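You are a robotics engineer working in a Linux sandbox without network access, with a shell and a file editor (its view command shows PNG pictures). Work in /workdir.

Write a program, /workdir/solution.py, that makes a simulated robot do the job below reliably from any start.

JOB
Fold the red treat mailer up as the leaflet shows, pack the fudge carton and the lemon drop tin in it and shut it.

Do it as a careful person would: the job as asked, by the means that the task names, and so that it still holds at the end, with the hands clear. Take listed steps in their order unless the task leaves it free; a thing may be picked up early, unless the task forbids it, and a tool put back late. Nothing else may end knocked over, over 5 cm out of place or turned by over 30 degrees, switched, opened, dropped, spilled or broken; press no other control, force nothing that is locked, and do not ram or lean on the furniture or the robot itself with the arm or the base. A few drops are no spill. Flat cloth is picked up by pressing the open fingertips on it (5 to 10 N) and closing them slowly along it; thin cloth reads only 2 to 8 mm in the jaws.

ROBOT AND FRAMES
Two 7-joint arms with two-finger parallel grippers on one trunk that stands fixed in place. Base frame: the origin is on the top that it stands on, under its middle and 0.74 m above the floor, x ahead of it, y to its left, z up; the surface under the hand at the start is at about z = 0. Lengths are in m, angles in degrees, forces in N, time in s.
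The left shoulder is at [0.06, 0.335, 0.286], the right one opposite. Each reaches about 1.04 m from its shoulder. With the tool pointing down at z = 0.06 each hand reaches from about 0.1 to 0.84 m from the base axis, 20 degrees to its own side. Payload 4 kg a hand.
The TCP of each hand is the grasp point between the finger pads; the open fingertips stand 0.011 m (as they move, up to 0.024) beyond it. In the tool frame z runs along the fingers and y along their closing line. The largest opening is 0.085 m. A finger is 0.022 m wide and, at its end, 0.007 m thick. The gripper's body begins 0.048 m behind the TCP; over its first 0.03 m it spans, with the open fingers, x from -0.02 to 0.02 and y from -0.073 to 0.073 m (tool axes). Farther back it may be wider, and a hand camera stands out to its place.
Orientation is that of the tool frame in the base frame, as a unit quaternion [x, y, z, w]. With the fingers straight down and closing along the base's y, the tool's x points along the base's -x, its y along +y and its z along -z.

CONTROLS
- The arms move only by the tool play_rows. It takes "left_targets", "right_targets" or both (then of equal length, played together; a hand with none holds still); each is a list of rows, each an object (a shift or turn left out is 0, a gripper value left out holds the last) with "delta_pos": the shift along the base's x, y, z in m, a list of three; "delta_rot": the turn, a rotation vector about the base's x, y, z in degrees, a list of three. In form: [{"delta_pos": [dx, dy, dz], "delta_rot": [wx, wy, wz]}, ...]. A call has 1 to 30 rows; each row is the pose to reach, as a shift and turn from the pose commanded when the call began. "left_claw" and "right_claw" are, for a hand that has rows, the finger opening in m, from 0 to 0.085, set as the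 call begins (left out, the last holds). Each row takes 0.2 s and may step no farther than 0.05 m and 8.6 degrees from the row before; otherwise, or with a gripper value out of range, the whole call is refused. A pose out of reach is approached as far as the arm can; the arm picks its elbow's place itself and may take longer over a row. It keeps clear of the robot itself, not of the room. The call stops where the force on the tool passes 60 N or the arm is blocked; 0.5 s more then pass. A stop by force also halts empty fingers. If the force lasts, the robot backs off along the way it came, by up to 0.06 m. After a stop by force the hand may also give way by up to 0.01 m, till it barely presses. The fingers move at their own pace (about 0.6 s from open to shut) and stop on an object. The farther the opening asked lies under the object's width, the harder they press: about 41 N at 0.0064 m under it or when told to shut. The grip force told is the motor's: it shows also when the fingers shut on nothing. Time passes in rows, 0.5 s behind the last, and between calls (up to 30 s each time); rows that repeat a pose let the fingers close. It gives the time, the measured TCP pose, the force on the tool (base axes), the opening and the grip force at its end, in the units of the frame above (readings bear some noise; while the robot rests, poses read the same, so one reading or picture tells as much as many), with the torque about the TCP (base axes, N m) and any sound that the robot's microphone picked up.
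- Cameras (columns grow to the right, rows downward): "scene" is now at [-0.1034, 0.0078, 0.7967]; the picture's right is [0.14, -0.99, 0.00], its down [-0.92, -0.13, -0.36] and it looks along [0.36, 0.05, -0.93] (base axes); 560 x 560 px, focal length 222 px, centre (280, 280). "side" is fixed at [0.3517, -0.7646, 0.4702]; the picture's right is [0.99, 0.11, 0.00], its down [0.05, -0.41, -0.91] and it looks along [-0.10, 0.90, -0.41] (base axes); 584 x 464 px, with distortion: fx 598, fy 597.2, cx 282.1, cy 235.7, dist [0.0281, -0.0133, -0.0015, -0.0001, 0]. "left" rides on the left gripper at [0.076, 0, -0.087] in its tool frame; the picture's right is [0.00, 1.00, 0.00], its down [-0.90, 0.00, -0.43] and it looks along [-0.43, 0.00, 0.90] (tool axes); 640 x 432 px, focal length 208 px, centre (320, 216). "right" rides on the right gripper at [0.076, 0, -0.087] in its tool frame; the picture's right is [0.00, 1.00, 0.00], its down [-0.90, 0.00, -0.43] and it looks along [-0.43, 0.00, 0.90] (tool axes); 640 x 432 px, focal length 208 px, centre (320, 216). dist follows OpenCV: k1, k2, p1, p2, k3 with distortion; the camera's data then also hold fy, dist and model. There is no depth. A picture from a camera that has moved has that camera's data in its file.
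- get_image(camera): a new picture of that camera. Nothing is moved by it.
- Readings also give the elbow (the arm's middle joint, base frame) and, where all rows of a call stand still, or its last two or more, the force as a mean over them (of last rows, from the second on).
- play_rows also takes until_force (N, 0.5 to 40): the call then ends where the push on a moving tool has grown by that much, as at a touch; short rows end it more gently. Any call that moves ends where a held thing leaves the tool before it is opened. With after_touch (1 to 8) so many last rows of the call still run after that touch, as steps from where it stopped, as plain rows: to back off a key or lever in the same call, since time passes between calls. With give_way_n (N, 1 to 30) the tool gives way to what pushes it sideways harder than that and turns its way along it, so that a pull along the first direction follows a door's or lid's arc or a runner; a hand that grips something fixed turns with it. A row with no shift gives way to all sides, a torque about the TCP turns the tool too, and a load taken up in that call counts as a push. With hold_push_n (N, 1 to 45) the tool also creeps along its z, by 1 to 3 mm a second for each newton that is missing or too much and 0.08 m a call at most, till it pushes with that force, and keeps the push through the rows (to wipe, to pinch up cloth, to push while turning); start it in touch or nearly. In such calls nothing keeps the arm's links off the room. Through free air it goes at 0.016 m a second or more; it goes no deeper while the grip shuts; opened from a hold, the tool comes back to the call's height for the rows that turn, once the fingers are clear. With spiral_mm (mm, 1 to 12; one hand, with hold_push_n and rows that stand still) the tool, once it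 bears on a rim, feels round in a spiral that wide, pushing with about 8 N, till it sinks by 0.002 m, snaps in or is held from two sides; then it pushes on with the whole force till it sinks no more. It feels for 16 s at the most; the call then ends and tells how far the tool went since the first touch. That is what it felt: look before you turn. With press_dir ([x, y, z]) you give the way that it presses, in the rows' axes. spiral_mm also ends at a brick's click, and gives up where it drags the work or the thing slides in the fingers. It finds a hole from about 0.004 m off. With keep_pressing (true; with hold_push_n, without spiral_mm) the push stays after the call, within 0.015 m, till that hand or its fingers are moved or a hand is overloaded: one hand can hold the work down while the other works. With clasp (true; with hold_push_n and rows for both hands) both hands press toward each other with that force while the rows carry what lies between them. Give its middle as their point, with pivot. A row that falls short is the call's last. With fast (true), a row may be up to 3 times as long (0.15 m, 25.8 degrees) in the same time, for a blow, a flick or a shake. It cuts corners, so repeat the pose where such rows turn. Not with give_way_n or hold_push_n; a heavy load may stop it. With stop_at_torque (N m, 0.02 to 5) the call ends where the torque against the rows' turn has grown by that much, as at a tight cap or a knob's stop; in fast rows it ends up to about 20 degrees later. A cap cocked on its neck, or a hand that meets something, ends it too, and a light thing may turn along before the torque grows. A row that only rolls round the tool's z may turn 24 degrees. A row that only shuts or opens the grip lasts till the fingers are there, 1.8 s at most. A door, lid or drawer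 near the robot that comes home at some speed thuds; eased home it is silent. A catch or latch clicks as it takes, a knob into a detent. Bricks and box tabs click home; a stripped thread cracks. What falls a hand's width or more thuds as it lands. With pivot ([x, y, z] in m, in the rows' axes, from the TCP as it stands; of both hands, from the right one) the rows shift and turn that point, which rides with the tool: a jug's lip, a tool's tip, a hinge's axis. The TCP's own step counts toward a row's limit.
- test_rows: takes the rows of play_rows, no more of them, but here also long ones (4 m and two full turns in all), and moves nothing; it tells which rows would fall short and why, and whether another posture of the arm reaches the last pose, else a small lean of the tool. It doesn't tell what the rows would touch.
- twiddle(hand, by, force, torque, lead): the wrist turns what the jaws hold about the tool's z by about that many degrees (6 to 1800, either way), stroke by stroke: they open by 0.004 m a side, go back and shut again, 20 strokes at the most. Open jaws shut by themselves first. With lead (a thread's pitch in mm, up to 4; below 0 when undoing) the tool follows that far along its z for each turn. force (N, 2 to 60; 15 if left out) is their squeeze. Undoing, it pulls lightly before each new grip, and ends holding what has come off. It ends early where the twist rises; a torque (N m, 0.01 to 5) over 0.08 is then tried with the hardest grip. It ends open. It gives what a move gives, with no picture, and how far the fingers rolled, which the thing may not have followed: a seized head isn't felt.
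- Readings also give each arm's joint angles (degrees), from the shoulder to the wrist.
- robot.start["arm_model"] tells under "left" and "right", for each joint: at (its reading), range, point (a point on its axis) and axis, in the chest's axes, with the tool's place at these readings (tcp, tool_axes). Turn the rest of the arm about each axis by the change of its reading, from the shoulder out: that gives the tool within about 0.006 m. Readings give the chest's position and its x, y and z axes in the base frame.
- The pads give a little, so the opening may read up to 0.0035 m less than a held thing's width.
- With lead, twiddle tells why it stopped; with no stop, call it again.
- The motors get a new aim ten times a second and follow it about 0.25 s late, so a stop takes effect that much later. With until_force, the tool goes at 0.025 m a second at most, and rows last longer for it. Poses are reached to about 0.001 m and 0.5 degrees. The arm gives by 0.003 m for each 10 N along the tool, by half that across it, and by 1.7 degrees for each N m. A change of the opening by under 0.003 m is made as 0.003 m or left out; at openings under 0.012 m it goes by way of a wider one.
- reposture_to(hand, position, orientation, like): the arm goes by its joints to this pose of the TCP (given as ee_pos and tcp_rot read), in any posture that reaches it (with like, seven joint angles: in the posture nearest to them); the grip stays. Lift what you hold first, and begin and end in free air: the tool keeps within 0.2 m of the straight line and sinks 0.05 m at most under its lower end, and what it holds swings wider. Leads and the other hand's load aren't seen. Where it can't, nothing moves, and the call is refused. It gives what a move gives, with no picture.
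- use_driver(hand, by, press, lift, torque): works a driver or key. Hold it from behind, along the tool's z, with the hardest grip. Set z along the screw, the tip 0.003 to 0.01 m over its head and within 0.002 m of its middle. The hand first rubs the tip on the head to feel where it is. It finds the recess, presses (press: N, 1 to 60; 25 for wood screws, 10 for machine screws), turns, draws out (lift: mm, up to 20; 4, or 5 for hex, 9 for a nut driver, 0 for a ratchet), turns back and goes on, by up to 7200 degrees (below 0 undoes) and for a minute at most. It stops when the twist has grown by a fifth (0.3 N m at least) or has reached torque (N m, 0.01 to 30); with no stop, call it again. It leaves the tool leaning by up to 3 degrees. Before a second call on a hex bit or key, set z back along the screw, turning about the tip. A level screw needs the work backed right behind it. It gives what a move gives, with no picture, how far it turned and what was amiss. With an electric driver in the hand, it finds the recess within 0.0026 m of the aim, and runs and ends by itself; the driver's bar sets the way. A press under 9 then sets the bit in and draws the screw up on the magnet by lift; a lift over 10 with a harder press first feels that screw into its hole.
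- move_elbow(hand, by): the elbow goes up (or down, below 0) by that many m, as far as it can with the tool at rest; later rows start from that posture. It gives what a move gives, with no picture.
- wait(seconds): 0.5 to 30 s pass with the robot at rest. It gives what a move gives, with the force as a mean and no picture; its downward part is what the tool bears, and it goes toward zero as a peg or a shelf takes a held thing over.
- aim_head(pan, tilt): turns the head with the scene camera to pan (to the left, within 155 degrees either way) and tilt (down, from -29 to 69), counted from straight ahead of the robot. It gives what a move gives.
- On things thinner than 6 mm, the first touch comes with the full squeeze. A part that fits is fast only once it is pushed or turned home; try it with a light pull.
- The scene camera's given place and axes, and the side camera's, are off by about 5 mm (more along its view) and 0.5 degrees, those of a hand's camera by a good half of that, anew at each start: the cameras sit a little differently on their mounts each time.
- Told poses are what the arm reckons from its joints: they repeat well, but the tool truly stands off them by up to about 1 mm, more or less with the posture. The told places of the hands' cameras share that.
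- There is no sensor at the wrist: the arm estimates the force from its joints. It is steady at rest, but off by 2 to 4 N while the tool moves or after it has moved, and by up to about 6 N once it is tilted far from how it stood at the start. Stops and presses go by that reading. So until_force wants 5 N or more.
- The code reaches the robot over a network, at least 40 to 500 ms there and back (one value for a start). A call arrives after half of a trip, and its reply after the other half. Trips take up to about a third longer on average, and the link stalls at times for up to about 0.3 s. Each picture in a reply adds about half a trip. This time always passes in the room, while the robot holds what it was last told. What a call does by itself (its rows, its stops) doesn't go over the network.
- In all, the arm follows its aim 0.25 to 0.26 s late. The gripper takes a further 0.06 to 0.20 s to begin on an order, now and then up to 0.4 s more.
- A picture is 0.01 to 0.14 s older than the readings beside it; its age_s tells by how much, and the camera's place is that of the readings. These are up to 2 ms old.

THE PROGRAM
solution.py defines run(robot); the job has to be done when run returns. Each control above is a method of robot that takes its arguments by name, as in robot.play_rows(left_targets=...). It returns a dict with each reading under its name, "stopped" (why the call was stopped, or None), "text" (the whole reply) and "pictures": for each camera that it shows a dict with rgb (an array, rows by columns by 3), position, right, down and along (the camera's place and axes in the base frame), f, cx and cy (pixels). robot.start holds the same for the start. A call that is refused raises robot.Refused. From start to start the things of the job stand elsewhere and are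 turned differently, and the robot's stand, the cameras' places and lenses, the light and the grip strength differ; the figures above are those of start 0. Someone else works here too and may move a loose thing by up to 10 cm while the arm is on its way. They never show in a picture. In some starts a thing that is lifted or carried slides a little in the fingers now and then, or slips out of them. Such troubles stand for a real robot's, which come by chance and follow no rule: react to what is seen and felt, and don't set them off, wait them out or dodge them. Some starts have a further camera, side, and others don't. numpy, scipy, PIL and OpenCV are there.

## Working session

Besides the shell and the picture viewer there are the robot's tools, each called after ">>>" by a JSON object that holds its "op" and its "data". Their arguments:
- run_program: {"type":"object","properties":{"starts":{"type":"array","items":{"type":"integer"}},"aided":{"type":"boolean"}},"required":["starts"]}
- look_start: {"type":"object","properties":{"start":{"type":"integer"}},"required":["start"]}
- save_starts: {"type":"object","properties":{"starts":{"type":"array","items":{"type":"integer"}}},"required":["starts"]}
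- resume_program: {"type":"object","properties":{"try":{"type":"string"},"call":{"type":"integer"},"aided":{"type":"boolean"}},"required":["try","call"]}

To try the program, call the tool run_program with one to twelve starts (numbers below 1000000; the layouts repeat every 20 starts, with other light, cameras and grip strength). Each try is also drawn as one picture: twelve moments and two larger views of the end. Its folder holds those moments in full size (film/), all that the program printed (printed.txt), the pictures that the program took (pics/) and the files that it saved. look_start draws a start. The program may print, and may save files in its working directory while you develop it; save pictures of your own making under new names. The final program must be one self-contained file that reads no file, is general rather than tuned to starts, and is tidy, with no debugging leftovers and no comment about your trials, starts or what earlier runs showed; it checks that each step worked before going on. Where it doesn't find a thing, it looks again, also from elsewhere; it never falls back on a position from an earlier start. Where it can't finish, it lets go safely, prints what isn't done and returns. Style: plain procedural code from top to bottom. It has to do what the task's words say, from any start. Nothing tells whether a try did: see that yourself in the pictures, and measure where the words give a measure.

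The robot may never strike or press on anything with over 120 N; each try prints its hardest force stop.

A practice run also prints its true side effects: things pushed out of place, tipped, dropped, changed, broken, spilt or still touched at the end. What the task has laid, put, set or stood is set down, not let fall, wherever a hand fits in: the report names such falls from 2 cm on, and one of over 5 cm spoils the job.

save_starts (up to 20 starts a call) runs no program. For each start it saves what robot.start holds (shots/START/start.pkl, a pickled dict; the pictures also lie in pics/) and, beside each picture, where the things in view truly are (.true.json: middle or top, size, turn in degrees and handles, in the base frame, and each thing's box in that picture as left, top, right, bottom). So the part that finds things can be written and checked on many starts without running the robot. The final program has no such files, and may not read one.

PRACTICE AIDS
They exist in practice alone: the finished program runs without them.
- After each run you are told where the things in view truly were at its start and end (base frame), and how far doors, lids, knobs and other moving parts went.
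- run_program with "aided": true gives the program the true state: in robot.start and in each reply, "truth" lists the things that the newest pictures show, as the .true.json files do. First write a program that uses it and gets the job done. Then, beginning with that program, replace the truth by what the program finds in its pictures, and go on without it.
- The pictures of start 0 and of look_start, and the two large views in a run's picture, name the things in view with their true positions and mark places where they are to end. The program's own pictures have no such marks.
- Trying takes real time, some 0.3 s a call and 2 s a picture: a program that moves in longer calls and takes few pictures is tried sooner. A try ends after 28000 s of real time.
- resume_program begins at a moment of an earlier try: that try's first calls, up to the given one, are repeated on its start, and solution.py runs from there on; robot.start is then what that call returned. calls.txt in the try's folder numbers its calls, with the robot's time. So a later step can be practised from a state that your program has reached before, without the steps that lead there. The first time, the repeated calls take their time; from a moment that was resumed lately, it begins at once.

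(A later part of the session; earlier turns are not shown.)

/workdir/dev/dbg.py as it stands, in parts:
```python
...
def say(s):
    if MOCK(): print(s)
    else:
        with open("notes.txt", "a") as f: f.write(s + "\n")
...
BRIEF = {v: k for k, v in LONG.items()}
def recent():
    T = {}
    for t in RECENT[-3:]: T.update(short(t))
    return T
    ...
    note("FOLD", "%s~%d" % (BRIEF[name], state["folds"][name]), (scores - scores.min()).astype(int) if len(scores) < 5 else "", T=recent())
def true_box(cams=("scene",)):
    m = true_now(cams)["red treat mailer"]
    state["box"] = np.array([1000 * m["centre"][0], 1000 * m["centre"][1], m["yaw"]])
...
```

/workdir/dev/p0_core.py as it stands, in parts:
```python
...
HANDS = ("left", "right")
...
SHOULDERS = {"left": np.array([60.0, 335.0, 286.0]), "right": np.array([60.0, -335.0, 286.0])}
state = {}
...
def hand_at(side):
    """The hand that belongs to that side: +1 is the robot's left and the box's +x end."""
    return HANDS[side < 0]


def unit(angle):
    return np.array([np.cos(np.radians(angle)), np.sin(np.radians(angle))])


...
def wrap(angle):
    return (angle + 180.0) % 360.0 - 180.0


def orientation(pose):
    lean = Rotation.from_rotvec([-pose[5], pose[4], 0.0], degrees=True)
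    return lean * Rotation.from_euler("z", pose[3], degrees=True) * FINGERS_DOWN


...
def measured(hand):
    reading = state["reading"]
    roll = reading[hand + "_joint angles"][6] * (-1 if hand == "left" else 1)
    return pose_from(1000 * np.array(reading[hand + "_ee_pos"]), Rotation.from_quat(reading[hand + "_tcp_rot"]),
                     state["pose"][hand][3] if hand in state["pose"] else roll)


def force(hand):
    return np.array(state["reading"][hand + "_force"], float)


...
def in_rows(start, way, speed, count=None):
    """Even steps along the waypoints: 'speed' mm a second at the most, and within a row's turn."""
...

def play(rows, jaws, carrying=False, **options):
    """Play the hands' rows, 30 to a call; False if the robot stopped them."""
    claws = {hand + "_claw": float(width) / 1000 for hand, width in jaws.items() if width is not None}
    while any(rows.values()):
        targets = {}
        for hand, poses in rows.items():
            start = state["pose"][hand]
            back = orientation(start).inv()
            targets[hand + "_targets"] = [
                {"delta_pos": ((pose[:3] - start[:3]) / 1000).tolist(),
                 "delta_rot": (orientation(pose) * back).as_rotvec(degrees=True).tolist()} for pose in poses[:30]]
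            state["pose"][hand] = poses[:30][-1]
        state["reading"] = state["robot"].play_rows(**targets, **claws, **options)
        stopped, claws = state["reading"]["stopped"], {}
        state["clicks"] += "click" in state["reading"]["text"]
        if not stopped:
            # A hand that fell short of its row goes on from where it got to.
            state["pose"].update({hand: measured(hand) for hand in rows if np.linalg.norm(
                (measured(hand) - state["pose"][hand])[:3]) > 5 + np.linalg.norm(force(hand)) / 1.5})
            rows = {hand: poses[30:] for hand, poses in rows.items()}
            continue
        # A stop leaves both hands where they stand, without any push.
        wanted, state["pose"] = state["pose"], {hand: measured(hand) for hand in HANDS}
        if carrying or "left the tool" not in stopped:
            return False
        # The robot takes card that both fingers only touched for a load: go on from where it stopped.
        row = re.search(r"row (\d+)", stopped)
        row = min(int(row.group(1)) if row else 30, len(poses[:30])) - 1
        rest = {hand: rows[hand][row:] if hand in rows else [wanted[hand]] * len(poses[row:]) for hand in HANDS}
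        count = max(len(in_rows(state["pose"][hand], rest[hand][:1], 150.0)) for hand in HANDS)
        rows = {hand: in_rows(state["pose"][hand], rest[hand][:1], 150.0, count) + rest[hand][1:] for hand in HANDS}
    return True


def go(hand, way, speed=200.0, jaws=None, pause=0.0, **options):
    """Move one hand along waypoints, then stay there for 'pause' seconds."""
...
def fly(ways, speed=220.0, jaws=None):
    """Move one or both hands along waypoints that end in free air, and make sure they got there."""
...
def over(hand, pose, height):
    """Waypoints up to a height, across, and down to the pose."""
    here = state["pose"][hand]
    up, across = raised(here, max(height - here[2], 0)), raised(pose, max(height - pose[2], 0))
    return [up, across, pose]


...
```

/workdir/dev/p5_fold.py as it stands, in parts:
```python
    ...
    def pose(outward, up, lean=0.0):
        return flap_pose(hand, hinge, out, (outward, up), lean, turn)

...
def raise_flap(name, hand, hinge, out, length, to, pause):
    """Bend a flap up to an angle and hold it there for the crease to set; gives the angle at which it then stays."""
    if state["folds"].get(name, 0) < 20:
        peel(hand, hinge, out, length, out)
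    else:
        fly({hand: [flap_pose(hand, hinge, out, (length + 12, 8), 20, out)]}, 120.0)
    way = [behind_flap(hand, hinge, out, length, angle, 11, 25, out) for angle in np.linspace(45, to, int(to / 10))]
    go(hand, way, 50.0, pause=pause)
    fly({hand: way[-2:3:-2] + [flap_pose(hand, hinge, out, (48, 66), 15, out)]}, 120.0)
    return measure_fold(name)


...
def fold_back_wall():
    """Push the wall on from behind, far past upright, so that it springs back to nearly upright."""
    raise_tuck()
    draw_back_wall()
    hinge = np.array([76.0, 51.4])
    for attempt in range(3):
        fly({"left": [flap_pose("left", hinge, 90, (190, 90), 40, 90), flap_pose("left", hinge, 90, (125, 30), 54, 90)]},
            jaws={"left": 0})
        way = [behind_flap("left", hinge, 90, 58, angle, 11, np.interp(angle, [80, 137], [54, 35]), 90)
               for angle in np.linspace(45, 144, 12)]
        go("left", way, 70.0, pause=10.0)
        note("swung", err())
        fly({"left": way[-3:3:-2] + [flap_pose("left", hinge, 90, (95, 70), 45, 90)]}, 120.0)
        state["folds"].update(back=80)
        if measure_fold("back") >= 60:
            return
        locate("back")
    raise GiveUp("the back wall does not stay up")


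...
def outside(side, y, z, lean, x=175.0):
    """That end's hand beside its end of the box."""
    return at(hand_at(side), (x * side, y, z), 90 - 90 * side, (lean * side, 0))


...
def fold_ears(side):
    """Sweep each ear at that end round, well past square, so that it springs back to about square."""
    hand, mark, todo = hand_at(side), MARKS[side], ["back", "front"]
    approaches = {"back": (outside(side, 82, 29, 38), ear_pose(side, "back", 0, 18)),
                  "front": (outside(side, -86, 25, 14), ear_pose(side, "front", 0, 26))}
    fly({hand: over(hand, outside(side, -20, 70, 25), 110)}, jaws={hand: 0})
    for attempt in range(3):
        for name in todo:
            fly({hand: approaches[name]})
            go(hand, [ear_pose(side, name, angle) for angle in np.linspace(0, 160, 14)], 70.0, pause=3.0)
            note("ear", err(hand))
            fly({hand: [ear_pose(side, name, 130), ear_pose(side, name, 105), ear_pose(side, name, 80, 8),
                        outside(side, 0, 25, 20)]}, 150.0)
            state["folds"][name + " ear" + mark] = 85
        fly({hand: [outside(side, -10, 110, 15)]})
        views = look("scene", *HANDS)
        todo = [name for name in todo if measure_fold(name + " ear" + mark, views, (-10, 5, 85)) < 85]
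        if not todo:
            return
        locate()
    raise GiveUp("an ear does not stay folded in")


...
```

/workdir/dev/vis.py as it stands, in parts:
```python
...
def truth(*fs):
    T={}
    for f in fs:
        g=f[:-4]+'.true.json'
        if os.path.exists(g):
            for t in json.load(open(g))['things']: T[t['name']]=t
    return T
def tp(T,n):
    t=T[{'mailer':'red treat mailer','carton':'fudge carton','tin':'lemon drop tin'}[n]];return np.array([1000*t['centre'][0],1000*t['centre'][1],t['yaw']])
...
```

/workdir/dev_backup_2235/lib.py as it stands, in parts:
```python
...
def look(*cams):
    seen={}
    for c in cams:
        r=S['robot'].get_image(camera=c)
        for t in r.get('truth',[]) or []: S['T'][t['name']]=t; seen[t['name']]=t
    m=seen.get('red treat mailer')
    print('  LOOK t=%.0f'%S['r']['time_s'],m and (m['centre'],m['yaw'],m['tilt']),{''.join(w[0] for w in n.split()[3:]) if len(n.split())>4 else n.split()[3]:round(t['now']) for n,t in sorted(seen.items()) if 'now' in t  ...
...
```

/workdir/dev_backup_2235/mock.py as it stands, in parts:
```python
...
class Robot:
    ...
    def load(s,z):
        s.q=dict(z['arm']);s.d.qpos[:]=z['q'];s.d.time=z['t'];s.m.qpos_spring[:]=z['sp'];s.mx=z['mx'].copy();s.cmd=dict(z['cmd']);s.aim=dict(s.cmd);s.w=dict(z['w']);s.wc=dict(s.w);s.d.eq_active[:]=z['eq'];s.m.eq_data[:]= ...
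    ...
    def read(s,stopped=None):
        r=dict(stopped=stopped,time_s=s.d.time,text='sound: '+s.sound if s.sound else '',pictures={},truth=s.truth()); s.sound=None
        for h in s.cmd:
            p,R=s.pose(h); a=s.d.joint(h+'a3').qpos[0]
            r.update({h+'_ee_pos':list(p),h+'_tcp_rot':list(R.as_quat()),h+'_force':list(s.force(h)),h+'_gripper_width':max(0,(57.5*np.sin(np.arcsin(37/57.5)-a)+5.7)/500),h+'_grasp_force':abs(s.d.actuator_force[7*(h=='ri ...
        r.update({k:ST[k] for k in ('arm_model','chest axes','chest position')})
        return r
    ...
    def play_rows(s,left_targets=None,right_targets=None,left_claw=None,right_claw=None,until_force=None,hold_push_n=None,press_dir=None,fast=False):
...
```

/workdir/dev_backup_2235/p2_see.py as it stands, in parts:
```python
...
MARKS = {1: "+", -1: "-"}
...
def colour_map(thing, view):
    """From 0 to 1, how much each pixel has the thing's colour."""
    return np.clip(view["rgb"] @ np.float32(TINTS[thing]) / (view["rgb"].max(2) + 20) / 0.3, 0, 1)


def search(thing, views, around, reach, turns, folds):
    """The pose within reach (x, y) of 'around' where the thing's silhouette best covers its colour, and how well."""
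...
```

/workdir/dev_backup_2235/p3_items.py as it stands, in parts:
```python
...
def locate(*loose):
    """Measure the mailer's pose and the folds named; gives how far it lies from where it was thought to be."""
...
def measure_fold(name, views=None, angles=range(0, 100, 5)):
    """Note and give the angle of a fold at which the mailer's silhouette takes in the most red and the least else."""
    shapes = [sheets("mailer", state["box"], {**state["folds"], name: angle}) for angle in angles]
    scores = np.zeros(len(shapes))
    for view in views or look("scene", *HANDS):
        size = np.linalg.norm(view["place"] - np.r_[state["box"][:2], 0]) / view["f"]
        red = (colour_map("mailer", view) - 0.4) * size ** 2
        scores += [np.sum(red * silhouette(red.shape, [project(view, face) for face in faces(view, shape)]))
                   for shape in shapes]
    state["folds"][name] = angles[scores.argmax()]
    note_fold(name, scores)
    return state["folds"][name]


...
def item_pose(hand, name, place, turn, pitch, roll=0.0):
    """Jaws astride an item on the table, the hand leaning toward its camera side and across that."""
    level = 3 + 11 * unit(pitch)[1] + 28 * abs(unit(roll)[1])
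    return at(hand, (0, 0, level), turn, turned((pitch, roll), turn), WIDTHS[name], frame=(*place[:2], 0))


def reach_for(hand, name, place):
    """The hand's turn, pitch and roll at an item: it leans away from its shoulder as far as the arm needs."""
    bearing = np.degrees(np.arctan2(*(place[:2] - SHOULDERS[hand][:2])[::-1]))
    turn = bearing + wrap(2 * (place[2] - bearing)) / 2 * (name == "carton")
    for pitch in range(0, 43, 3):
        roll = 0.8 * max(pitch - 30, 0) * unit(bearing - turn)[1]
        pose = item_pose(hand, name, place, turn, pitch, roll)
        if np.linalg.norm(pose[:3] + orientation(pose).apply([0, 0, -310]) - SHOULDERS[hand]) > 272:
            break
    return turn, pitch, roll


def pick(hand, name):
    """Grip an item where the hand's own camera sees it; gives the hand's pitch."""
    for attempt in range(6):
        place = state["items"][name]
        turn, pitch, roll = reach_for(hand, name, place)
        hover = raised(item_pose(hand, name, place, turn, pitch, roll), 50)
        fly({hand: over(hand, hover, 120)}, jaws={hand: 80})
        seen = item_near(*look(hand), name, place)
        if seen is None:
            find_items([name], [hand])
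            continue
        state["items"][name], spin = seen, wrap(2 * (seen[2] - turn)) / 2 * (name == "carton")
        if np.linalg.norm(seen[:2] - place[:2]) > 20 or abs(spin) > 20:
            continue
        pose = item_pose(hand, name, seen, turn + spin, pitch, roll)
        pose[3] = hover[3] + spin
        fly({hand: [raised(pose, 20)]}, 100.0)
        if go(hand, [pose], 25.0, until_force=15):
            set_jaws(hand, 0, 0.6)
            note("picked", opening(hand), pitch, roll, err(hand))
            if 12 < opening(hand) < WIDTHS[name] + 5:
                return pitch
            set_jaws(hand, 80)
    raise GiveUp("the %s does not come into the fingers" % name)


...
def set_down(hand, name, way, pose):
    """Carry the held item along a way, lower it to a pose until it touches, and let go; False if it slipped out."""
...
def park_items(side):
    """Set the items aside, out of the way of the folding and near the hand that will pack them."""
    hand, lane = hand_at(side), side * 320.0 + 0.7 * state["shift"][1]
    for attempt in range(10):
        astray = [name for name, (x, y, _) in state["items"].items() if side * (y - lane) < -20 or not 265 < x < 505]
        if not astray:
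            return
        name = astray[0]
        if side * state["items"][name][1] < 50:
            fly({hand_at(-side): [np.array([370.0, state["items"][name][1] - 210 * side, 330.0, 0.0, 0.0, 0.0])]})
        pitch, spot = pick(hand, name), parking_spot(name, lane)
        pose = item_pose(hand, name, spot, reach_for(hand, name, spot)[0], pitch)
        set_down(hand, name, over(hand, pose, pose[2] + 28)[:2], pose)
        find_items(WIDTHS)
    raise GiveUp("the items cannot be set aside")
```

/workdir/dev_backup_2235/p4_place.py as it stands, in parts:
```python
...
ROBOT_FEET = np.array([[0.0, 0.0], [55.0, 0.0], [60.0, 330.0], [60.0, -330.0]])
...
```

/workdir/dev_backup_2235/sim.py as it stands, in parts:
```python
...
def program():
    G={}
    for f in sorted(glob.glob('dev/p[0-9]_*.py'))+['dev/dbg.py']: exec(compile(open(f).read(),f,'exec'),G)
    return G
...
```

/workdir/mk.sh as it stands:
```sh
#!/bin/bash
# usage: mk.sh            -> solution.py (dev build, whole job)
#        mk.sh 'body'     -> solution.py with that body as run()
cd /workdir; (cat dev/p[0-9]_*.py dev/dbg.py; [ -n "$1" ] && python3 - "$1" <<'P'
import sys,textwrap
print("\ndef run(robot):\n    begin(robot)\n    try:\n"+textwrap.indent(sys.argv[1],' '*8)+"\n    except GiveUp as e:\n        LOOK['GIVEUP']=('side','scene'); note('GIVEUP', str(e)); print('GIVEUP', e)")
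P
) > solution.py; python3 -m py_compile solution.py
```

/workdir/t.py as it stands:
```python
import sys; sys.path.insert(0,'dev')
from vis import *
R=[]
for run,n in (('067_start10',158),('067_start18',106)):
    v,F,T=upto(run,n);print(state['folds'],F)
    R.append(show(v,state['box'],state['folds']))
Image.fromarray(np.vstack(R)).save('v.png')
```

```bash
cd /workdir && python3 - <<'E'
import re
def sub(f,a,b,n=1):
    s=open(f).read(); assert s.count(a)>=1,(f,a); open(f,'w').write(s.replace(a,b) if n==0 else s.replace(a,b,n))
f='dev/p0_core.py'
s=open(f).read()
a=s.index('def play('); b=s.index('def go(')
s=s[:a]+'''def play(rows, jaws, carrying=False, **options):
    """Play the hands' rows, 30 to a call; False if the robot stopped them."""
    claws = {hand + "_claw": float(width) / 1000 for hand, width in jaws.items() if width is not None}
    while any(rows.values()):
        count = max(len(in_rows(state["pose"][hand], poses[:1], 240.0)) for hand, poses in rows.items())
        rows = {hand: in_rows(state["pose"][hand], poses[:1], 240.0, count) + poses[1:] for hand, poses in rows.items()}
        targets = {}
        for hand, poses in rows.items():
            start = state["pose"][hand]
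            back = orientation(start).inv()
            targets[hand + "_targets"] = [
                {"delta_pos": ((pose[:3] - start[:3]) / 1000).tolist(),
                 "delta_rot": (orientation(pose) * back).as_rotvec(degrees=True).tolist()} for pose in poses[:30]]
            state["pose"][hand] = poses[:30][-1]
        state["reading"] = state["robot"].play_rows(**targets, **claws, **options)
        stopped, claws = state["reading"]["stopped"], {}
        state["clicks"] += "click" in state["reading"]["text"]
        if not stopped:
            # A hand that fell short of its row goes on from where it got to.
            state["pose"].update({hand: measured(hand) for hand in rows if np.linalg.norm(
                (measured(hand) - state["pose"][hand])[:3]) > 5 + np.linalg.norm(force(hand)) / 1.5})
            rows = {hand: poses[30:] for hand, poses in rows.items()}
            continue
        # A stop leaves both hands where they stand, without any push.
        wanted, state["pose"] = state["pose"], {hand: measured(hand) for hand in HANDS}
        if carrying or "left the tool" not in stopped:
            return False
        # The robot takes card that both fingers only touched for a load: go on from where it stopped.
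        row = re.search(r"row (\\d+)", stopped)
        row = min(int(row.group(1)) if row else 30, len(poses[:30])) - 1
        rows = {hand: rows[hand][row:] if hand in rows else [wanted[hand]] * len(poses[row:]) for hand in HANDS}
    return True


'''+s[b:]
open(f,'w').write(s)
f='dev/p3_items.py'
sub(f,'''    turn = bearing + wrap(2 * (place[2] - bearing)) / 2 * (name == "carton")
''','''    turn = bearing if name == "tin" else bearing / 2 + wrap(2 * place[2] - bearing) / 2
''')
sub(f,'''        set_down(hand, name, over(hand, pose, pose[2] + 28)[:2], pose)
''','''        up, across, _ = over(hand, pose, pose[2] + 28)
        set_down(hand, name, [up, up + (across - up) * (0.4, 0.4, 0, 0, 0, 0), across], pose)
''')
sub(f,'''        red = (colour_map("mailer", view) - 0.4) * size ** 2
''','''        red = ((colour_map("mailer", view) > 0.8) - 0.5) * size ** 2
''')
f='dev/p5_fold.py'
sub(f,"    return measure_fold(name)\n","    return measure_fold(name, look(\"scene\"))\n")
sub(f,'if measure_fold("back") >= 60','if measure_fold("back", look("scene")) >= 60')
sub(f,'''    fly({hand: over(hand, outside(side, -20, 70, 25), 110)}, jaws={hand: 0})
    for attempt in range(3):
''','''    fly({hand: over(hand, outside(side, -45, 150, 0, 135), 150)}, jaws={hand: 0})
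    locate("back")
    note_negative(side)
    for attempt in range(3):
        fly({hand: [outside(side, -20, 70, 25)]})
''')
sub(f,'''        fly({hand: [outside(side, -10, 110, 15)]})
        views = look("scene", *HANDS)
        todo = [name for name in todo if measure_fold(name + " ear" + mark, views, (-10, 5, 85)) < 85]
        if not todo:
            return
        locate()
''','''        fly({hand: [outside(side, -20, 100, 15), outside(side, -45, 150, 0, 135)]})
        locate("back")
        views = look(hand)
        todo = [name for name in todo if measure_fold(name + " ear" + mark, views, (-10, 5, 85)) < 85]
        if not todo:
            return
''')
f='dev/dbg.py'
sub(f,'''def true_box(''','''    t = recent().get(BRIEF[name])
    if t and abs(t["now"] - state["folds"][name]) > 25: say("     > OVERRIDE %s" % name); state["folds"][name] = 90 if t["now"] > 75 else t["now"]
def note_negative(side):
    views = look(hand_at(side))
    for n in ("back", "front"): measure_fold(n + " ear" + MARKS[side], views, (-10, 5, 85))
def true_box(''')
E
cat t3.py | head -60; sed -i 's/red={0:c-0.4,1:.*}\[mode\]/red={0:c-0.4,1:(c>.8)-.5,2:(c>.99)-.5}[mode]/' t14.py; python3 t14.py 067 'tf|bw|fw'
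```

```text
from t import *
k=int(sys.argv[1]);L=layout(k);L['curl']=False
R=stage('''
ELB[0]=1;ONLY[0]="%s"
real=note
def note(w,*v,**k):
    if %d or w in("FOLD","in box") or "GIVE" in w: real(w,*v)
for hand in HANDS: set_elbow(hand,275,lookout(hand,0))
find_items(WIDTHS)
side=1 if %d in (2,4,18) else -1
if %d==18: state["shift"]=np.array([30.,60,0])
park_items(side);place_blank()
fold_front_wall();fold_back_wall();turn_box();fold_all_ears();fold_sides();pack_items(side);fold_wings(side);shut_lid(side);real("END")'''%("^(fw|bw|lid|tf)$",len(sys.argv)>2,k,k),**L)
067 1 71 fw 87.2  |  85 [85, 85, 50] |  90 [90, 55, 90] |  90 [90, 50, 90]
067 1 92 tf 54.4  |  55 [55, 55, 55] |  55 [60, 55, 55] |  55 [60, 55, 55]
067 1 117 bw 82.7  |  95 [85, 95, 95] |  95 [85, 95, 95] |  95 [85, 95, 95]
067 10 86 fw 87.4  |  90 [90, 85, 35] |  95 [95, 55, 45] |  95 [95, 50, 45]
067 10 105 tf 53.7  |  55 [55, 75, 95] |  55 [55, 90, 50] |  55 [55, 90, 50]
067 10 131 bw 81.7  |  85 [85, 85, 65] |  95 [85, 95, 95] |  95 [85, 95, 95]
067 14 62 fw 87.6  |  90 [90, 85, 50] |  90 [90, 55, 95] |  90 [90, 50, 95]
067 14 82 tf 52.5  |  50 [50, 60, 55] |  50 [50, 65, 55] |  55 [50, 65, 50]
067 14 108 bw 81.8  |  85 [80, 85, 95] |  95 [85, 95, 95] |  95 [85, 95, 95]
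067 16 70 fw 86.4  |  85 [85, 85, 90] |  90 [90, 55, 90] |  90 [90, 50, 90]
067 16 90 tf 53.8  |  55 [55, 55, 55] |  55 [55, 55, 55] |  55 [55, 90, 55]
067 16 115 bw 82.0  |  85 [85, 95, 95] |  95 [85, 95, 95] |  95 [85, 95, 95]
067 18 85 fw 87.5  |  85 [85, 65, 50] |  85 [90, 55, 50] |  90 [90, 55, 50]
067 18 106 tf 52.7  |  20 [55, 20, 55] |  55 [55, 25, 50] |  55 [55, 55, 50]
067 18 119 tf 55.4  |  20 [55, 20, 55] |  55 [55, 25, 55] |  55 [55, 55, 55]
067 18 132 tf 57.1  |  20 [55, 20, 55] |  60 [60, 30, 55] |  60 [60, 60, 55]
067 4 77 fw 87.1  |  85 [85, 90, 50] |  90 [90, 60, 50] |  90 [90, 55, 50]
067 4 98 tf 53.6  |  55 [50, 55, 55] |  55 [55, 55, 55] |  55 [55, 55, 55]
067 4 123 bw 82.9  |  85 [85, 85, 95] |  95 [85, 20, 95] |  95 [85, 20, 95]
067 7 74 fw 87.0  |  85 [85, 85, 50] |  85 [85, 50, 40] |  85 [90, 50, 40]
067 7 94 tf 53.4  |  55 [50, 55, 55] |  55 [55, 80, 50] |  55 [55, 80, 50]
067 7 120 bw 83.1  |  85 [85, 85, 85] |  95 [85, 95, 95] |  95 [85, 95, 95]
```

```bash
cd /workdir && python3 - <<'E'
f='dev/p3_items.py'
s=open(f).read()
a=s.index('def reach_for('); b=s.index('def pick(')
s=s[:a]+'''def reach_for(hand, name, place):
    """The hand's turn, pitch and roll at an item: it leans away from its shoulder as far as the arm needs."""
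    bearing = np.degrees(np.arctan2(*(place[:2] - SHOULDERS[hand][:2])[::-1]))
    along = bearing / 2 + wrap(2 * place[2] - bearing) / 2
    turns = [bearing] if name == "tin" else [along, along - 180 * np.sign(along - bearing)]

    def room(grip):
        pose = item_pose(hand, name, place, *grip)
        wrist = pose[:3] + orientation(pose).apply([0, 0, -310])
        return min(np.linalg.norm(wrist - SHOULDERS[hand]) - 272, wrist[0] - 60, 0)
    return max(((turn, pitch, 0.8 * max(pitch - 30, 0) * unit(bearing - turn)[1])
                for turn in turns for pitch in range(0, 43, 3)), key=room)


'''+s[b:]
open(f,'w').write(s)
E
cat > t15.py <<'E'
import sys; sys.path.insert(0,'dev')
from vis import *
state['box']=np.zeros(3)
rng=np.random.default_rng(0)
def margin(h,n,p):
    g=reach_for(h,n,p);pose=item_pose(h,n,p,*g);w=pose[:3]+orientation(pose).apply([0,0,-310]);return g,np.linalg.norm(w-SHOULDERS[h]),w[0]
for k in range(20):
    T=truth(*glob.glob(f'shots/{k}/*.png'),*glob.glob(f'shots/{k}/pics/*.png'));h='left' if k in(2,4,18) else 'right';s=''
    for n in('carton','tin'):
        p=tp(T,n);g,d,x=margin(h,n,p);bad=0
        for i in range(30):
            q=p+np.r_[100*unit(rng.uniform(0,360))*rng.uniform(.3,1),rng.uniform(-30,30)]
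            if np.linalg.norm(q[:2]-ROBOT_FEET,axis=1).min()<110: continue
            _,dd,xx=margin(h,n,q);bad+=dd<255 or xx<30
        s+=' %s %s %s d%d x%d bad%d'%(n,p.astype(int),np.round(g).astype(int),d,x,bad)
    print(k,s)
E
python3 t15.py
```

```text
0  carton [ 249 -233 -180] [ 0 12  0] d281 x318 bad0 tin [233 -81  96] [56  0  0] d311 x232 bad0
1  carton [ 197 -305 -114] [66 30  0] d273 x264 bad0 tin [ 383 -338 -173] [-1  0  0] d326 x383 bad0
2  carton [ 98 208  16] [ 16  42 -10] d289 x324 bad5 tin [ 201  141 -149] [-54   6   0] d278 x221 bad0
3  carton [222 -66 -23] [-23   0   0] d317 x222 bad0 tin [ 216 -198  118] [41 12  0] d279 x267 bad0
4  carton [381 161  78] [-102    0    0] d368 x381 bad0 tin [249  97 -16] [-52   0   0] d307 x249 bad0
5  carton [ 251 -114 -162] [18  0  0] d296 x251 bad0 tin [ 362 -204   10] [23  0  0] d332 x362 bad0
6  carton [ 194 -201 -158] [22 15  0] d273 x273 bad0 tin [ 412 -160  172] [26  0  0] d395 x412 bad0
7  carton [456 -75  88] [88  0  0] d476 x455 bad0 tin [ 208 -129 -114] [54  3  0] d275 x218 bad0
8  carton [ 435 -175   79] [79  0  0] d410 x434 bad0 tin [ 137 -165  -24] [66 15  0] d275 x172 bad0
9  carton [ 365 -120  -76] [104   0   0] d376 x364 bad0 tin [ 425 -264   50] [11  0  0] d374 x425 bad0
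10  carton [ 384 -130  -89] [91  0  0] d386 x383 bad0 tin [ 132 -115 -180] [72  9  0] d286 x148 bad0
11  carton [ 238 -227 -161] [19 12  0] d279 x303 bad0 tin [ 352 -206  160] [24  0  0] d322 x352 bad0
12  carton [349 -66 177] [-3  0  0] d397 x349 bad0 tin [ 251 -192 -142] [37  6  0] d277 x278 bad0
13  carton [ 440 -376  -93] [-93   0   0] d385 x440 bad0 tin [ 256 -338  -63] [-1 15  0] d284 x341 bad0
14  carton [ 378 -386  -95] [85  0  0] d325 x377 bad0 tin [ 223 -417   44] [-27  18   0] d286 x314 bad0
15  carton [ 215 -122   36] [36  3  0] d284 x229 bad0 tin [ 554 -109  -11] [25  0  0] d545 x554 bad0
16  carton [ 434 -335  150] [-30   0   0] d377 x434 bad0 tin [ 207 -329   12] [ 2 24  0] d282 x341 bad0
17  carton [ 256 -170  -50] [-50  15   0] d273 x311 bad0 tin [ 398 -135   88] [31  0  0] d395 x398 bad0
18  carton [ 248 -135 -148] [32  0  0] d508 x247 bad0 tin [225 217  30] [-36  12   0] d274 x280 bad0
19  carton [ 377 -255  -32] [-32   0   0] d330 x377 bad0 tin [500  14 -55] [38  0  0] d563 x500 bad0
```

```bash
cd /workdir && ./mk.sh && (time python3 t3.py 2 2>&1 | cut -c1-170 | tail -32)
```

```text
{'front': 87, 'front ear+': -13, 'front ear-': 85, 'tuck': 30, 'back': 81.63147767976163, 'back ear-': 85} {'front ear+': -13.0, 'front': 89.6, 'outer+': 0.2, 'top+': -0.
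{'front': 87, 'front ear+': -13, 'front ear-': -13} {'lid': 0.0, 'tuck': 52.7, 'wing+': 0.3, 'back': -0.0, 'wing-': 0.2, 'back ear+': 0.4, 'back ear-': 0.1, 'outer+': 0.0
Traceback (most recent call last):
  File "/workdir/t3.py", line 2, in <module>
    k=int(sys.argv[1]);L=layout(k);L['curl']=False
                         ^^^^^^
NameError: name 'layout' is not defined
real	0m1.286s
user	0m1.421s
sys	0m0.053s
```

```bash
cd /workdir && mv t.py t16.py; ls -la __pycache__ dev dev/__pycache__ dev_backup_2235 | head -120; grep -ln "def layout\|def stage" -r . --include=*.py --include=*.md --include=*.sh --include=*.txt 2>/dev/null | head; cat t4.py
```

```text
__pycache__:
total 152
drwxr-xr-x  2 agent agent   4096 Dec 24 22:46 .
drwxr-xr-x 12 agent agent   4096 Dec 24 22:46 ..
-rw-r--r--  1 agent agent 144474 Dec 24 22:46 solution.cpython-313.pyc

dev:
total 264
drwxr-xr-x  2 agent agent  4096 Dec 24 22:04 .
drwxr-xr-x 12 agent agent  4096 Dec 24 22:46 ..
-rw-r--r--  1 agent agent  4851 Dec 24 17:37 curled.pkl
-rw-r--r--  1 agent agent  4862 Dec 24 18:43 curled2.pkl
-rw-r--r--  1 agent agent  9042 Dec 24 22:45 dbg.py
-rw-r--r--  1 agent agent  1544 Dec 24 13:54 e1.py
-rw-r--r--  1 agent agent   940 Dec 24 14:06 e2.py
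-rw-r--r--  1 agent agent   597 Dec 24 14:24 e3.py
-rw-r--r--  1 agent agent  4817 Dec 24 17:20 ears.pkl
-rw-r--r--  1 agent agent   786 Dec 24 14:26 g.py
-rw-r--r--  1 agent agent  3773 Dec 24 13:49 lib.py
-rw-r--r--  1 agent agent  4862 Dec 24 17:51 lid.pkl
-rw-r--r--  1 agent agent 17558 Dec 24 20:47 mock.py
-rw-r--r--  1 agent agent   780 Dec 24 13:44 mont.py
-rw-r--r--  1 agent agent  1616 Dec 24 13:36 ortho.py
-rw-r--r--  1 agent agent  8206 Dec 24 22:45 p0_core.py
-rw-r--r--  1 agent agent  1847 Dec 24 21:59 p1_arm.py
-rw-r--r--  1 agent agent  9874 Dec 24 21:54 p2_see.py
-rw-r--r--  1 agent agent 10432 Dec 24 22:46 p3_items.py
-rw-r--r--  1 agent agent  5757 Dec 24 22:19 p4_place.py
-rw-r--r--  1 agent agent 19272 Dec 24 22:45 p5_fold.py
-rw-r--r--  1 agent agent  8738 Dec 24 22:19 p6_shut.py
-rw-r--r--  1 agent agent  2024 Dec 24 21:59 p7_run.py
-rw-r--r--  1 agent agent  4873 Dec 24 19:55 packed.pkl
-rw-r--r--  1 agent agent  3241 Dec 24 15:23 roll1.pkl
-rw-r--r--  1 agent agent  5546 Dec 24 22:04 s13.pkl
-rw-r--r--  1 agent agent  5546 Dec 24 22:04 s2.pkl
-rw-r--r--  1 agent agent  4862 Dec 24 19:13 sides.pkl
-rw-r--r--  1 agent agent   813 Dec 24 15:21 sim.py
-rw-r--r--  1 agent agent   676 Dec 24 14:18 top.py
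-rw-r--r--  1 agent agent  4907 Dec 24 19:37 tucked.pkl
-rw-r--r--  1 agent agent  3660 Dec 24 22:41 vis.py
-rw-r--r--  1 agent agent  4766 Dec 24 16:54 walls.pkl
-rw-r--r--  1 agent agent  4907 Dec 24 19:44 wing1.pkl
-rw-r--r--  1 agent agent  4907 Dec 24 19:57 winged.pkl

dev_backup_2235:
total 264
drwxr-xr-x  2 agent agent  4096 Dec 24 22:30 .
drwxr-xr-x 12 agent agent  4096 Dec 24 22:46 ..
-rw-r--r--  1 agent agent  4851 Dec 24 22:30 curled.pkl
-rw-r--r--  1 agent agent  4862 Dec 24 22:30 curled2.pkl
-rw-r--r--  1 agent agent  8712 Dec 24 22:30 dbg.py
-rw-r--r--  1 agent agent  1544 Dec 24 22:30 e1.py
-rw-r--r--  1 agent agent   940 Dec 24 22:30 e2.py
-rw-r--r--  1 agent agent   597 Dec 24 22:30 e3.py
-rw-r--r--  1 agent agent  4817 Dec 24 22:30 ears.pkl
-rw-r--r--  1 agent agent   786 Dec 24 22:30 g.py
-rw-r--r--  1 agent agent  3773 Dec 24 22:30 lib.py
-rw-r--r--  1 agent agent  4862 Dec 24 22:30 lid.pkl
-rw-r--r--  1 agent agent 17558 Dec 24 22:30 mock.py
-rw-r--r--  1 agent agent   780 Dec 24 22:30 mont.py
-rw-r--r--  1 agent agent  1616 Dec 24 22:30 ortho.py
-rw-r--r--  1 agent agent  8193 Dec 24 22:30 p0_core.py
-rw-r--r--  1 agent agent  1847 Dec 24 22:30 p1_arm.py
-rw-r--r--  1 agent agent  9874 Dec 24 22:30 p2_see.py
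-rw-r--r--  1 agent agent 10205 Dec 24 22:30 p3_items.py
-rw-r--r--  1 agent agent  5757 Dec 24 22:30 p4_place.py
-rw-r--r--  1 agent agent 19116 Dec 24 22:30 p5_fold.py
-rw-r--r--  1 agent agent  8738 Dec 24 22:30 p6_shut.py
-rw-r--r--  1 agent agent  2024 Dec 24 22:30 p7_run.py
-rw-r--r--  1 agent agent  4873 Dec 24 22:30 packed.pkl
-rw-r--r--  1 agent agent  3241 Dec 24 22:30 roll1.pkl
-rw-r--r--  1 agent agent  5546 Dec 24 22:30 s13.pkl
-rw-r--r--  1 agent agent  5546 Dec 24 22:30 s2.pkl
-rw-r--r--  1 agent agent  4862 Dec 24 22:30 sides.pkl
-rw-r--r--  1 agent agent   813 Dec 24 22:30 sim.py
-rw-r--r--  1 agent agent   676 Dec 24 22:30 top.py
-rw-r--r--  1 agent agent  4907 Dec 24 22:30 tucked.pkl
-rw-r--r--  1 agent agent  2484 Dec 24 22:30 vis.py
-rw-r--r--  1 agent agent  4766 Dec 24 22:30 walls.pkl
-rw-r--r--  1 agent agent  4907 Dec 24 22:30 wing1.pkl
-rw-r--r--  1 agent agent  4907 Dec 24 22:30 winged.pkl
./dev_backup_2235/sim.py
./dev_backup_2030/sim.py
./dev/sim.py
./dev_backup_2150/sim.py
./dev_backup_2045/sim.py
from t import *
k=int(sys.argv[1]);L=layout(k);L['curl']=False
H='ELB[0]=1;ONLY[0]="^(fw|bw|lid|tf)$";side=%d\n'%(1 if k in(2,4,18) else -1)
if sys.argv[2]=='a':
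  R=stage(H+'''
real=note
def note(w,*v,**k):
    if "GIVE" in w: real(w,*v)
for hand in HANDS: set_elbow(hand,275,lookout(hand,0))
find_items(WIDTHS)
if %d==18: state["shift"]=np.array([30.,60,0])
park_items(side);place_blank()
fold_front_wall();fold_back_wall();turn_box();fold_all_ears();fold_sides();real("END")'''%k,save='s%d'%k,**L)
else: R=stage(H+sys.argv[2],load='s%d'%k,**L)ls: cannot access 'dev/__pycache__': No such file or directory
```

```bash
cd /workdir && cat dev/sim.py; grep -n "^def \|^class \|    def \|self.curl\|curl" dev/mock.py; sed -n '/^class /,/def step/p' dev/mock.py | head -60 | cut -c1-260; python3 -c "
import pickle;d=pickle.load(open('dev/s13.pkl','rb'));print(type(d),[type(x) for x in d]);print({k:str(v)[:60] for k,v in d[-1].items()} if isinstance(d[-1],dict) else '')"; head -5 t13.py t12.py t2.py | cut -c1-200
```

```text
import sys,pickle,time,glob; sys.path.insert(0,'dev')
from mock import *
def program():
    G={}
    for f in sorted(glob.glob('dev/p[0-9]_*.py'))+['dev/dbg.py']: exec(compile(open(f).read(),f,'exec'),G)
    return G
def stage(code,load=None,save=None,film=0,view=None,n=12,**k):
    G=program();R=Robot(**k);R.film=film
    if view: R.view=view
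    if load:
        z=pickle.load(open(f'dev/{load}.pkl','rb'));R.load(z[0])
    G['begin'](R);G['R']=R;G['true_box']()
    if load: G['state'].update(z[1])
    t=time.time()
    try: exec(code,G)
    except G['GiveUp'] as e: G['note']('GIVEUP '+str(e))
    if save: pickle.dump((R.save(),{k:v for k,v in G['state'].items() if k not in('robot','reading')}),open(f'dev/{save}.pkl','wb'))
    if R.frames: R.sheet(n)
    print('real %.0f s'%(time.time()-t)); return R
6:def mir(P): return [(-x,y) for x,y in P]
7:def rect(x0,x1,y0,y1): return [(x0,y0),(x1,y0),(x1,y1),(x0,y1)]
23:def v(*a): return ' '.join('%g'%(x/1000) for x in a)
24:def xml(box,items,mu):
27:    def body(n):
42:        def bx(n,x0,x1,y0,y1,h0,h1,e=''): return f'<geom name="{h}_{n}" type="box" pos="{v((x0+x1)/2,(y0+y1)/2,-(h0+h1)/2)}" size="{v(abs(x1-x0)/2,abs(y1-y0)/2,abs(h1-h0)/2)}" {c} {e}/>'
43:        def hull(n,P,x):
70:def fk(h,q):
75:def ik(h,q,p,Rg,n=3):
80:class Refused(Exception): pass
81:class Robot:
83:    def __init__(s,box=(285,-105,0),items=((200,-360,0),(400,-360)),mu=0.45,keep=0.58,iso=1.0,curl=True):
85:        if not curl:
95:    def save(s): return dict(arm=dict(s.q),q=s.d.qpos.copy(),t=s.d.time,sp=s.m.qpos_spring.copy(),mx=s.mx.copy(),cmd=dict(s.cmd),w=dict(s.w),eq=s.d.eq_active.copy(),ed=s.m.eq_data.copy())
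96:    def load(s,z):
98:    def ang(s): return dict(zip(s.J,np.degrees(s.d.qpos[s.qa])))
99:    def tick(s,n=1):
125:    def pose(s,h): b=s.d.body(h); return b.xpos.copy(),Ro.from_quat(np.roll(b.xquat,-1))
126:    def force(s,h):
128:    def read(s,stopped=None):
135:    def truth(s):
140:    def get_image(s,camera): return dict(stopped=None,text='',pictures={},truth=s.truth())
141:    def reposture_to(s,hand,position,orientation,like):
146:    def aim_head(s,**k): return s.read()
147:    def wait(s,seconds): s.tick(int(seconds*50)+20); return s.read()
148:    def play_rows(s,left_targets=None,right_targets=None,left_claw=None,right_claw=None,until_force=None,hold_push_n=None,press_dir=None,fast=False):
184:    def snap(s,label=''):
199:    def sheet(s,n=12,cols=4,last=0):
class Refused(Exception): pass
class Robot:
    Refused=Refused
    def __init__(s,box=(285,-105,0),items=((200,-360,0),(400,-360)),mu=0.45,keep=0.58,iso=1.0,curl=True):
        s.m=m=mujoco.MjModel.from_xml_string(xml(box,items,mu)); s.d=d=mujoco.MjData(m)
        if not curl:
            for h in ('left','right'):
                for k in 'ab': m.joint(h+k+'4').range[0]=-.002
        s.J=[n for n in PAN if n!='floor']; s.qa=np.array([m.joint(n).qposadr[0] for n in s.J]); s.mx=np.zeros(len(s.J)); s.keep=keep; s.iso=iso
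        s.elb=dict.fromkeys(AM,(999,-999,999));s.cmd={};s.w={};s.wc={};s.log=[];s.touch={};s.frames=[]
        s.q={h:np.array(ST[h+'_joint angles']) for h in AM}
        for h in ('left','right'):
            s.cmd[h]=(np.array(ST[h+'_ee_pos']),Ro.from_quat([0,1,0,0])); a=m.joint(h).qposadr[0]; d.qpos[a:a+7]=[*ST[h+'_ee_pos'],0,0,1,0]; s.w[h]=s.wc[h]=.085
            a=m.joint(h).dofadr[0]; m.dof_damping[a:a+6]=[90,90,90,.7,.7,.7]
        s.aim=dict(s.cmd); s.tick(10); s.start=s.read()
    def save(s): return dict(arm=dict(s.q),q=s.d.qpos.copy(),t=s.d.time,sp=s.m.qpos_spring.copy(),mx=s.mx.copy(),cmd=dict(s.cmd),w=dict(s.w),eq=s.d.eq_active.copy(),ed=s.m.eq_data.copy())
    def load(s,z):
        s.q=dict(z['arm']);s.d.qpos[:]=z['q'];s.d.time=z['t'];s.m.qpos_spring[:]=z['sp'];s.mx=z['mx'].copy();s.cmd=dict(z['cmd']);s.aim=dict(s.cmd);s.w=dict(z['w']);s.wc=dict(s.w);s.d.eq_active[:]=z['eq'];s.m.eq_data[:]=z['ed'];s.tick(1);s.start=s.read()
    def ang(s): return dict(zip(s.J,np.degrees(s.d.qpos[s.qa])))
    def tick(s,n=1):
        m,d=s.m,s.d
        for _ in range(n):
            for i,h in enumerate(('left','right')):
                d.mocap_pos[i]=s.aim[h][0]; d.mocap_quat[i]=np.roll(s.aim[h][1].as_quat(),1)
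                s.wc[h]+=np.clip(s.w[h]-s.wc[h],-.003,.003)
                d.ctrl[7*i+6]=np.arcsin(37/57.5)-np.arcsin((s.wc[h]*500-5.7-(2 if s.wc[h]<.001 else 0))/57.5)
            mujoco.mj_step(m,d,10)
            q=np.degrees(d.qpos[s.qa]);q0=np.degrees(m.qpos_spring[s.qa]); s.mx=np.maximum(s.mx,q)
            e=q-q0; lim=16.5+(1-s.keep)*np.where(e>0,np.maximum(q,s.mx*s.iso),s.mx*s.iso)
            q0+=np.sign(e)*(np.maximum(abs(e)-lim,0)+np.maximum(np.minimum(abs(e),lim)-.82*lim,0)*.02/2.5); m.qpos_spring[s.qa]=np.radians(q0)
            for k,sg in (('r',1),('l',-1)):
                E=m.equality(k+'tab').id
                if not d.eq_active[E] and q[s.J.index(k+'iw')]>50:
                    b=d.body(k+'iw');f=d.body('floor');p=f.xmat.reshape(3,3).T@(b.xpos+b.xmat.reshape(3,3)@[sg*.2138,0,0]-f.xpos)
                    if abs(p[0]-sg*.0866)<.0015 and p[2]<.0036 and s.latch: m.eq_data[E][:6]=[sg*.2138,0,0,sg*.0866,0,.0031]; d.eq_active[E]=1; s.sound='a click'
            for h in s.cmd:
                for k in 'ab':
                    c=-np.degrees(d.joint(h+k+'4').qpos[0])
                    if c>3: s.touch[(h+'_'+k,'CURL')]=max(s.touch.get((h+'_'+k,'CURL'),0),c)
            for i in range(d.ncon):
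                a,b=m.geom(d.contact[i].geom1).name,m.geom(d.contact[i].geom2).name
                if '_' in a+b:
                    f=np.zeros(6);mujoco.mj_contactForce(m,d,i,f);k=tuple(sorted((a,b),key=lambda n:'_' not in n))
                    if f[0]>.05 and a[:4]!=b[:4]: s.touch[k]=max(s.touch.get(k,0),f[0])
    sound=None; latch=True; elb={'left':(999,-999,999),'right':(999,-999,999)}
    def pose(s,h): b=s.d.body(h); return b.xpos.copy(),Ro.from_quat(np.roll(b.xquat,-1))
    def force(s,h):
        i=7*(h=='right'); return -s.aim[h][1].apply(s.d.actuator_force[i:i+3])
    def read(s,stopped=None):
        r=dict(stopped=stopped,time_s=s.d.time,text='sound: '+s.sound if s.sound else '',pictures={},truth=s.truth()); s.sound=None
        for h in s.cmd:
            p,R=s.pose(h); a=s.d.joint(h+'a3').qpos[0]
            r.update({h+'_ee_pos':list(p),h+'_tcp_rot':list(R.as_quat()),h+'_force':list(s.force(h)),h+'_gripper_width':max(0,(57.5*np.sin(np.arcsin(37/57.5)-a)+5.7)/500),h+'_grasp_force':abs(s.d.actuator_force[7*(h=='right')+6])*10,h+'_elbow':list(fk(h,s.q[h]
        r.update({k:ST[k] for k in ('arm_model','chest axes','chest position')})
        return r
    def truth(s):
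        T=[]
        for n,b in (('red treat mailer','floor'),('fudge carton','carton'),('lemon drop tin','tin')):
            b=s.d.body(b);M=b.xmat.reshape(3,3);T.append(dict(name=n,centre=list(np.round(b.xpos,4)),yaw=round(np.degrees(np.arctan2(M[1,0],M[0,0])),1),tilt=round(np.degrees(np.arccos(min(1,M[2,2]))))))
        return T+[dict(name=n,now=a) for n,a in s.ang().items()]
<class 'tuple'> [<class 'dict'>, <class 'dict'>]
{'pose': "{'left': array([ 4.21089898e+02,  1.85408548e+02,  1.5238941", 'clicks': '2', 'shift': '[0. 0. 0.]', 'folds': "{'front': 87, 'front ear+': 85, 'front ear-': 85, 'tuck': 50", 'items': "{'carton': array([ 440., -376.,  -93.]), 'tin': array([ 335.", 'grips': '{1: ((72.0, 68.0, 36.0, 70.0), 87, 92, 0.0, 0.0), -1: ((72.0', 'mounts': "{'scene': array([0., 0., 0., 0., 0., 0.]), 'left': array([0.", 'arms': "{'left': {'at': [1.15, 17.63, -34.16, 82.27, 9.88, 83.07, 14", 'box': '[410.5  29.6  89.9]'}
==> t13.py <==
import sys; sys.path.insert(0,'dev')
from vis import *
rng=np.random.default_rng(0)
def plan(box,sh):
    state['shift']=sh;o=[]

==> t12.py <==
import sys; sys.path.insert(0,'dev')
from vis import *
state['shift']=np.zeros(3)
L=[json.loads(l) for l in open('runs/064_start1/looks.jsonl')]
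box=np.array([l for l in L if l['n']==42][0]['box']);state['box']=box

==> t2.py <==
from t import *
for k in map(int,sys.argv[1:]):
  print('== layout',k)
  R=stage('''
ELB[0]=1;ONLY[0]="^$"
```

```bash
cd /workdir && cat > t.py <<'E'
# mock harness glue (do not overwrite; scratch scripts go to x.py)
import sys,json,glob; sys.path.insert(0,'dev')
from sim import *
def layout(k):
    T={}
    for f in glob.glob(f'shots/{k}/**/*.true.json',recursive=True):
        for t in json.load(open(f))['things']: T[t['name']]=t
    p=lambda n:(1000*T[n]['centre'][0],1000*T[n]['centre'][1],T[n]['yaw'])
    return dict(box=p('red treat mailer'),items=(p('fudge carton'),p('lemon drop tin')[:2]))
E
cp t.py dev/t_glue.py; (time python3 t3.py 2 2>&1 | cut -c1-150 | tail -28); nproc
```

```text
 110 #0 FOLD front 89.5 | off 0.4 2.2 0.5 tilt 0 fw=90 || Lswing~mm:37 Rswing~mm:24 Lpada~carton:36 Lpadb~carton:38 Lq6~LIMIT:4 Lpada~tin:13 Lpadb~tin
 137 #0 FOLD tuck 54.6 | off 0.7 -2.4 -0.1 tilt 0 fw=89 tf=55 ||  E l55..216 q6>28 r80..245 q6>29
 191 #0 FOLD back 83.9 | off 0.8 -3.6 1.1 tilt 0 bw=84 fw=83 lid=3 tf=53 || Rswing~mm:1 Rpadb~riw:18 Rpada~riw:18 Lwrist~WIDE:5 Lback~tf:6 Llinka~lid:
 225 #0 FOLD back ear- -7.0 | off 0.0 0.0 0.0 tilt 0 bw=75 fw=90 tf=53 || Rpada~riw:8 Rpadb~riw:8 Rswing~mm:2 Lswing~mm:25 E l68..313 q6>27 r40..239 q
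 225 #0 FOLD front ear- -7.8 | off 0.0 0.0 0.0 tilt 0 bw=75 fw=90 tf=53 ||  E 
 249 #0 FOLD back ear- 87.1 | off 0.0 0.0 0.0 tilt 0 bw=78 fw=90 lid=-2 tf=53 || Rbkb~lbe:1 Rpadb~lbe:2 Rpada~lbe:3 Rbka~lfe:1 Rpada~lfe:2 Rpadb~lfe:3
 249 #0 FOLD front ear- 96.9 | off 0.0 0.0 0.0 tilt 0 bw=78 fw=90 lid=-2 tf=53 ||  E 
 265 #0 FOLD back ear+ -6.4 | off 0.0 0.0 0.0 tilt 0 bw=76 fw=90 lid=-2 tf=53 || Lswing~mm:84 E l44..329 q6>27 r42..67 q6>58
 265 #0 FOLD front ear+ -7.8 | off 0.0 0.0 0.0 tilt 0 bw=76 fw=90 lid=-2 tf=53 ||  E 
 289 #0 FOLD back ear+ 87.7 | off 0.0 0.0 0.0 tilt 1 bw=79 fw=89 lid=-3 tf=53 || Lbka~rbe:1 Lpada~rbe:2 Lpadb~rbe:3 Lbkb~rfe:1 Lpadb~rfe:2 Lpada~rfe:3
 289 #0 FOLD front ear+ 97.0 | off 0.0 0.0 0.0 tilt 1 bw=79 fw=89 lid=-3 tf=53 ||  E 
 323 #0 FOLD outer- 50.9 | off -1.3 0.1 0.1 tilt 1 bw=88 fw=86 lid=5 tf=52 || Lpada~rlw:6 Lpadb~rlw:6 Rwrist~WIDE:7 Lwrist~WIDE:3 Lq4~LIMIT:1 Rbkb~liw
 359 #0 FOLD outer+ 50.5 | off 1.6 0.7 0.0 tilt 0 bw=86 fw=84 lid=6 tf=52 || Lpada~rlw:5 Lpadb~rlw:5 Rpada~llw:5 Rpadb~llw:5 Lwrist~WIDE:5 Rwrist~WIDE
 460 #0 in box carton [26.8  8.4  0.3] | off 0.0 0.0 0.0 tilt 0 f(27 8 z12 a0) bw=81 fw=85 lid=9 tf=51 || Rpada~llw:6 Rpadb~llw:5 Lpada~riwtab:1 Lpadb
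 484 #0 in box tin [-50.6  -2.9  53.3] | off 0.0 0.0 0.0 tilt 0 f(26 -3 z12 a-1) l(-51 -3 z12 a53) bw=80 fw=80 lid=9 tf=51 || Rpada~llw:5 Rpadb~llw:7 
 504 #0 FOLD wing+ 87.7 | off -0.1 0.3 0.0 tilt 0 f(33 -7 z12 a4) l(-43 -15 z12 a61) bw=80 fw=81 lid=9 tf=50 || Rpada~llw:6 Rpadb~llw:5 Lbka~rlw:2 Lpa
 534 #0 FOLD wing- 85.8 | off 0.3 1.7 0.2 tilt 2 f(33 -10 z14 a4) l(-43 -17 z16 a60) bw=80 fw=81 lid=10 || Rpada~llw:6 Rpadb~llw:7 Lbkb~tf:3 Llinka~tf
 580 #0 FOLD lid 93.4 | off 0.1 0.5 0.1 tilt 0 f(29 -10 z12 a5) l(-43 -21 z12 a66) bw=88 fw=82 lid=93 tf=86 || Llinka~tf:3 Lcoupa~lid:5 Lbka~bw:6 Lfol
 580 #0 END  | off 0.1 0.5 0.1 tilt 0 f(29 -10 z12 a5) l(-43 -21 z12 a66) bw=88 fw=82 lid=93 tf=86 ||  E 
real 87 s
2
real	1m27.012s
user	1m27.004s
sys	0m0.040s
```

```bash
cd /workdir && ./mk.sh
```

```text
(no output)
```

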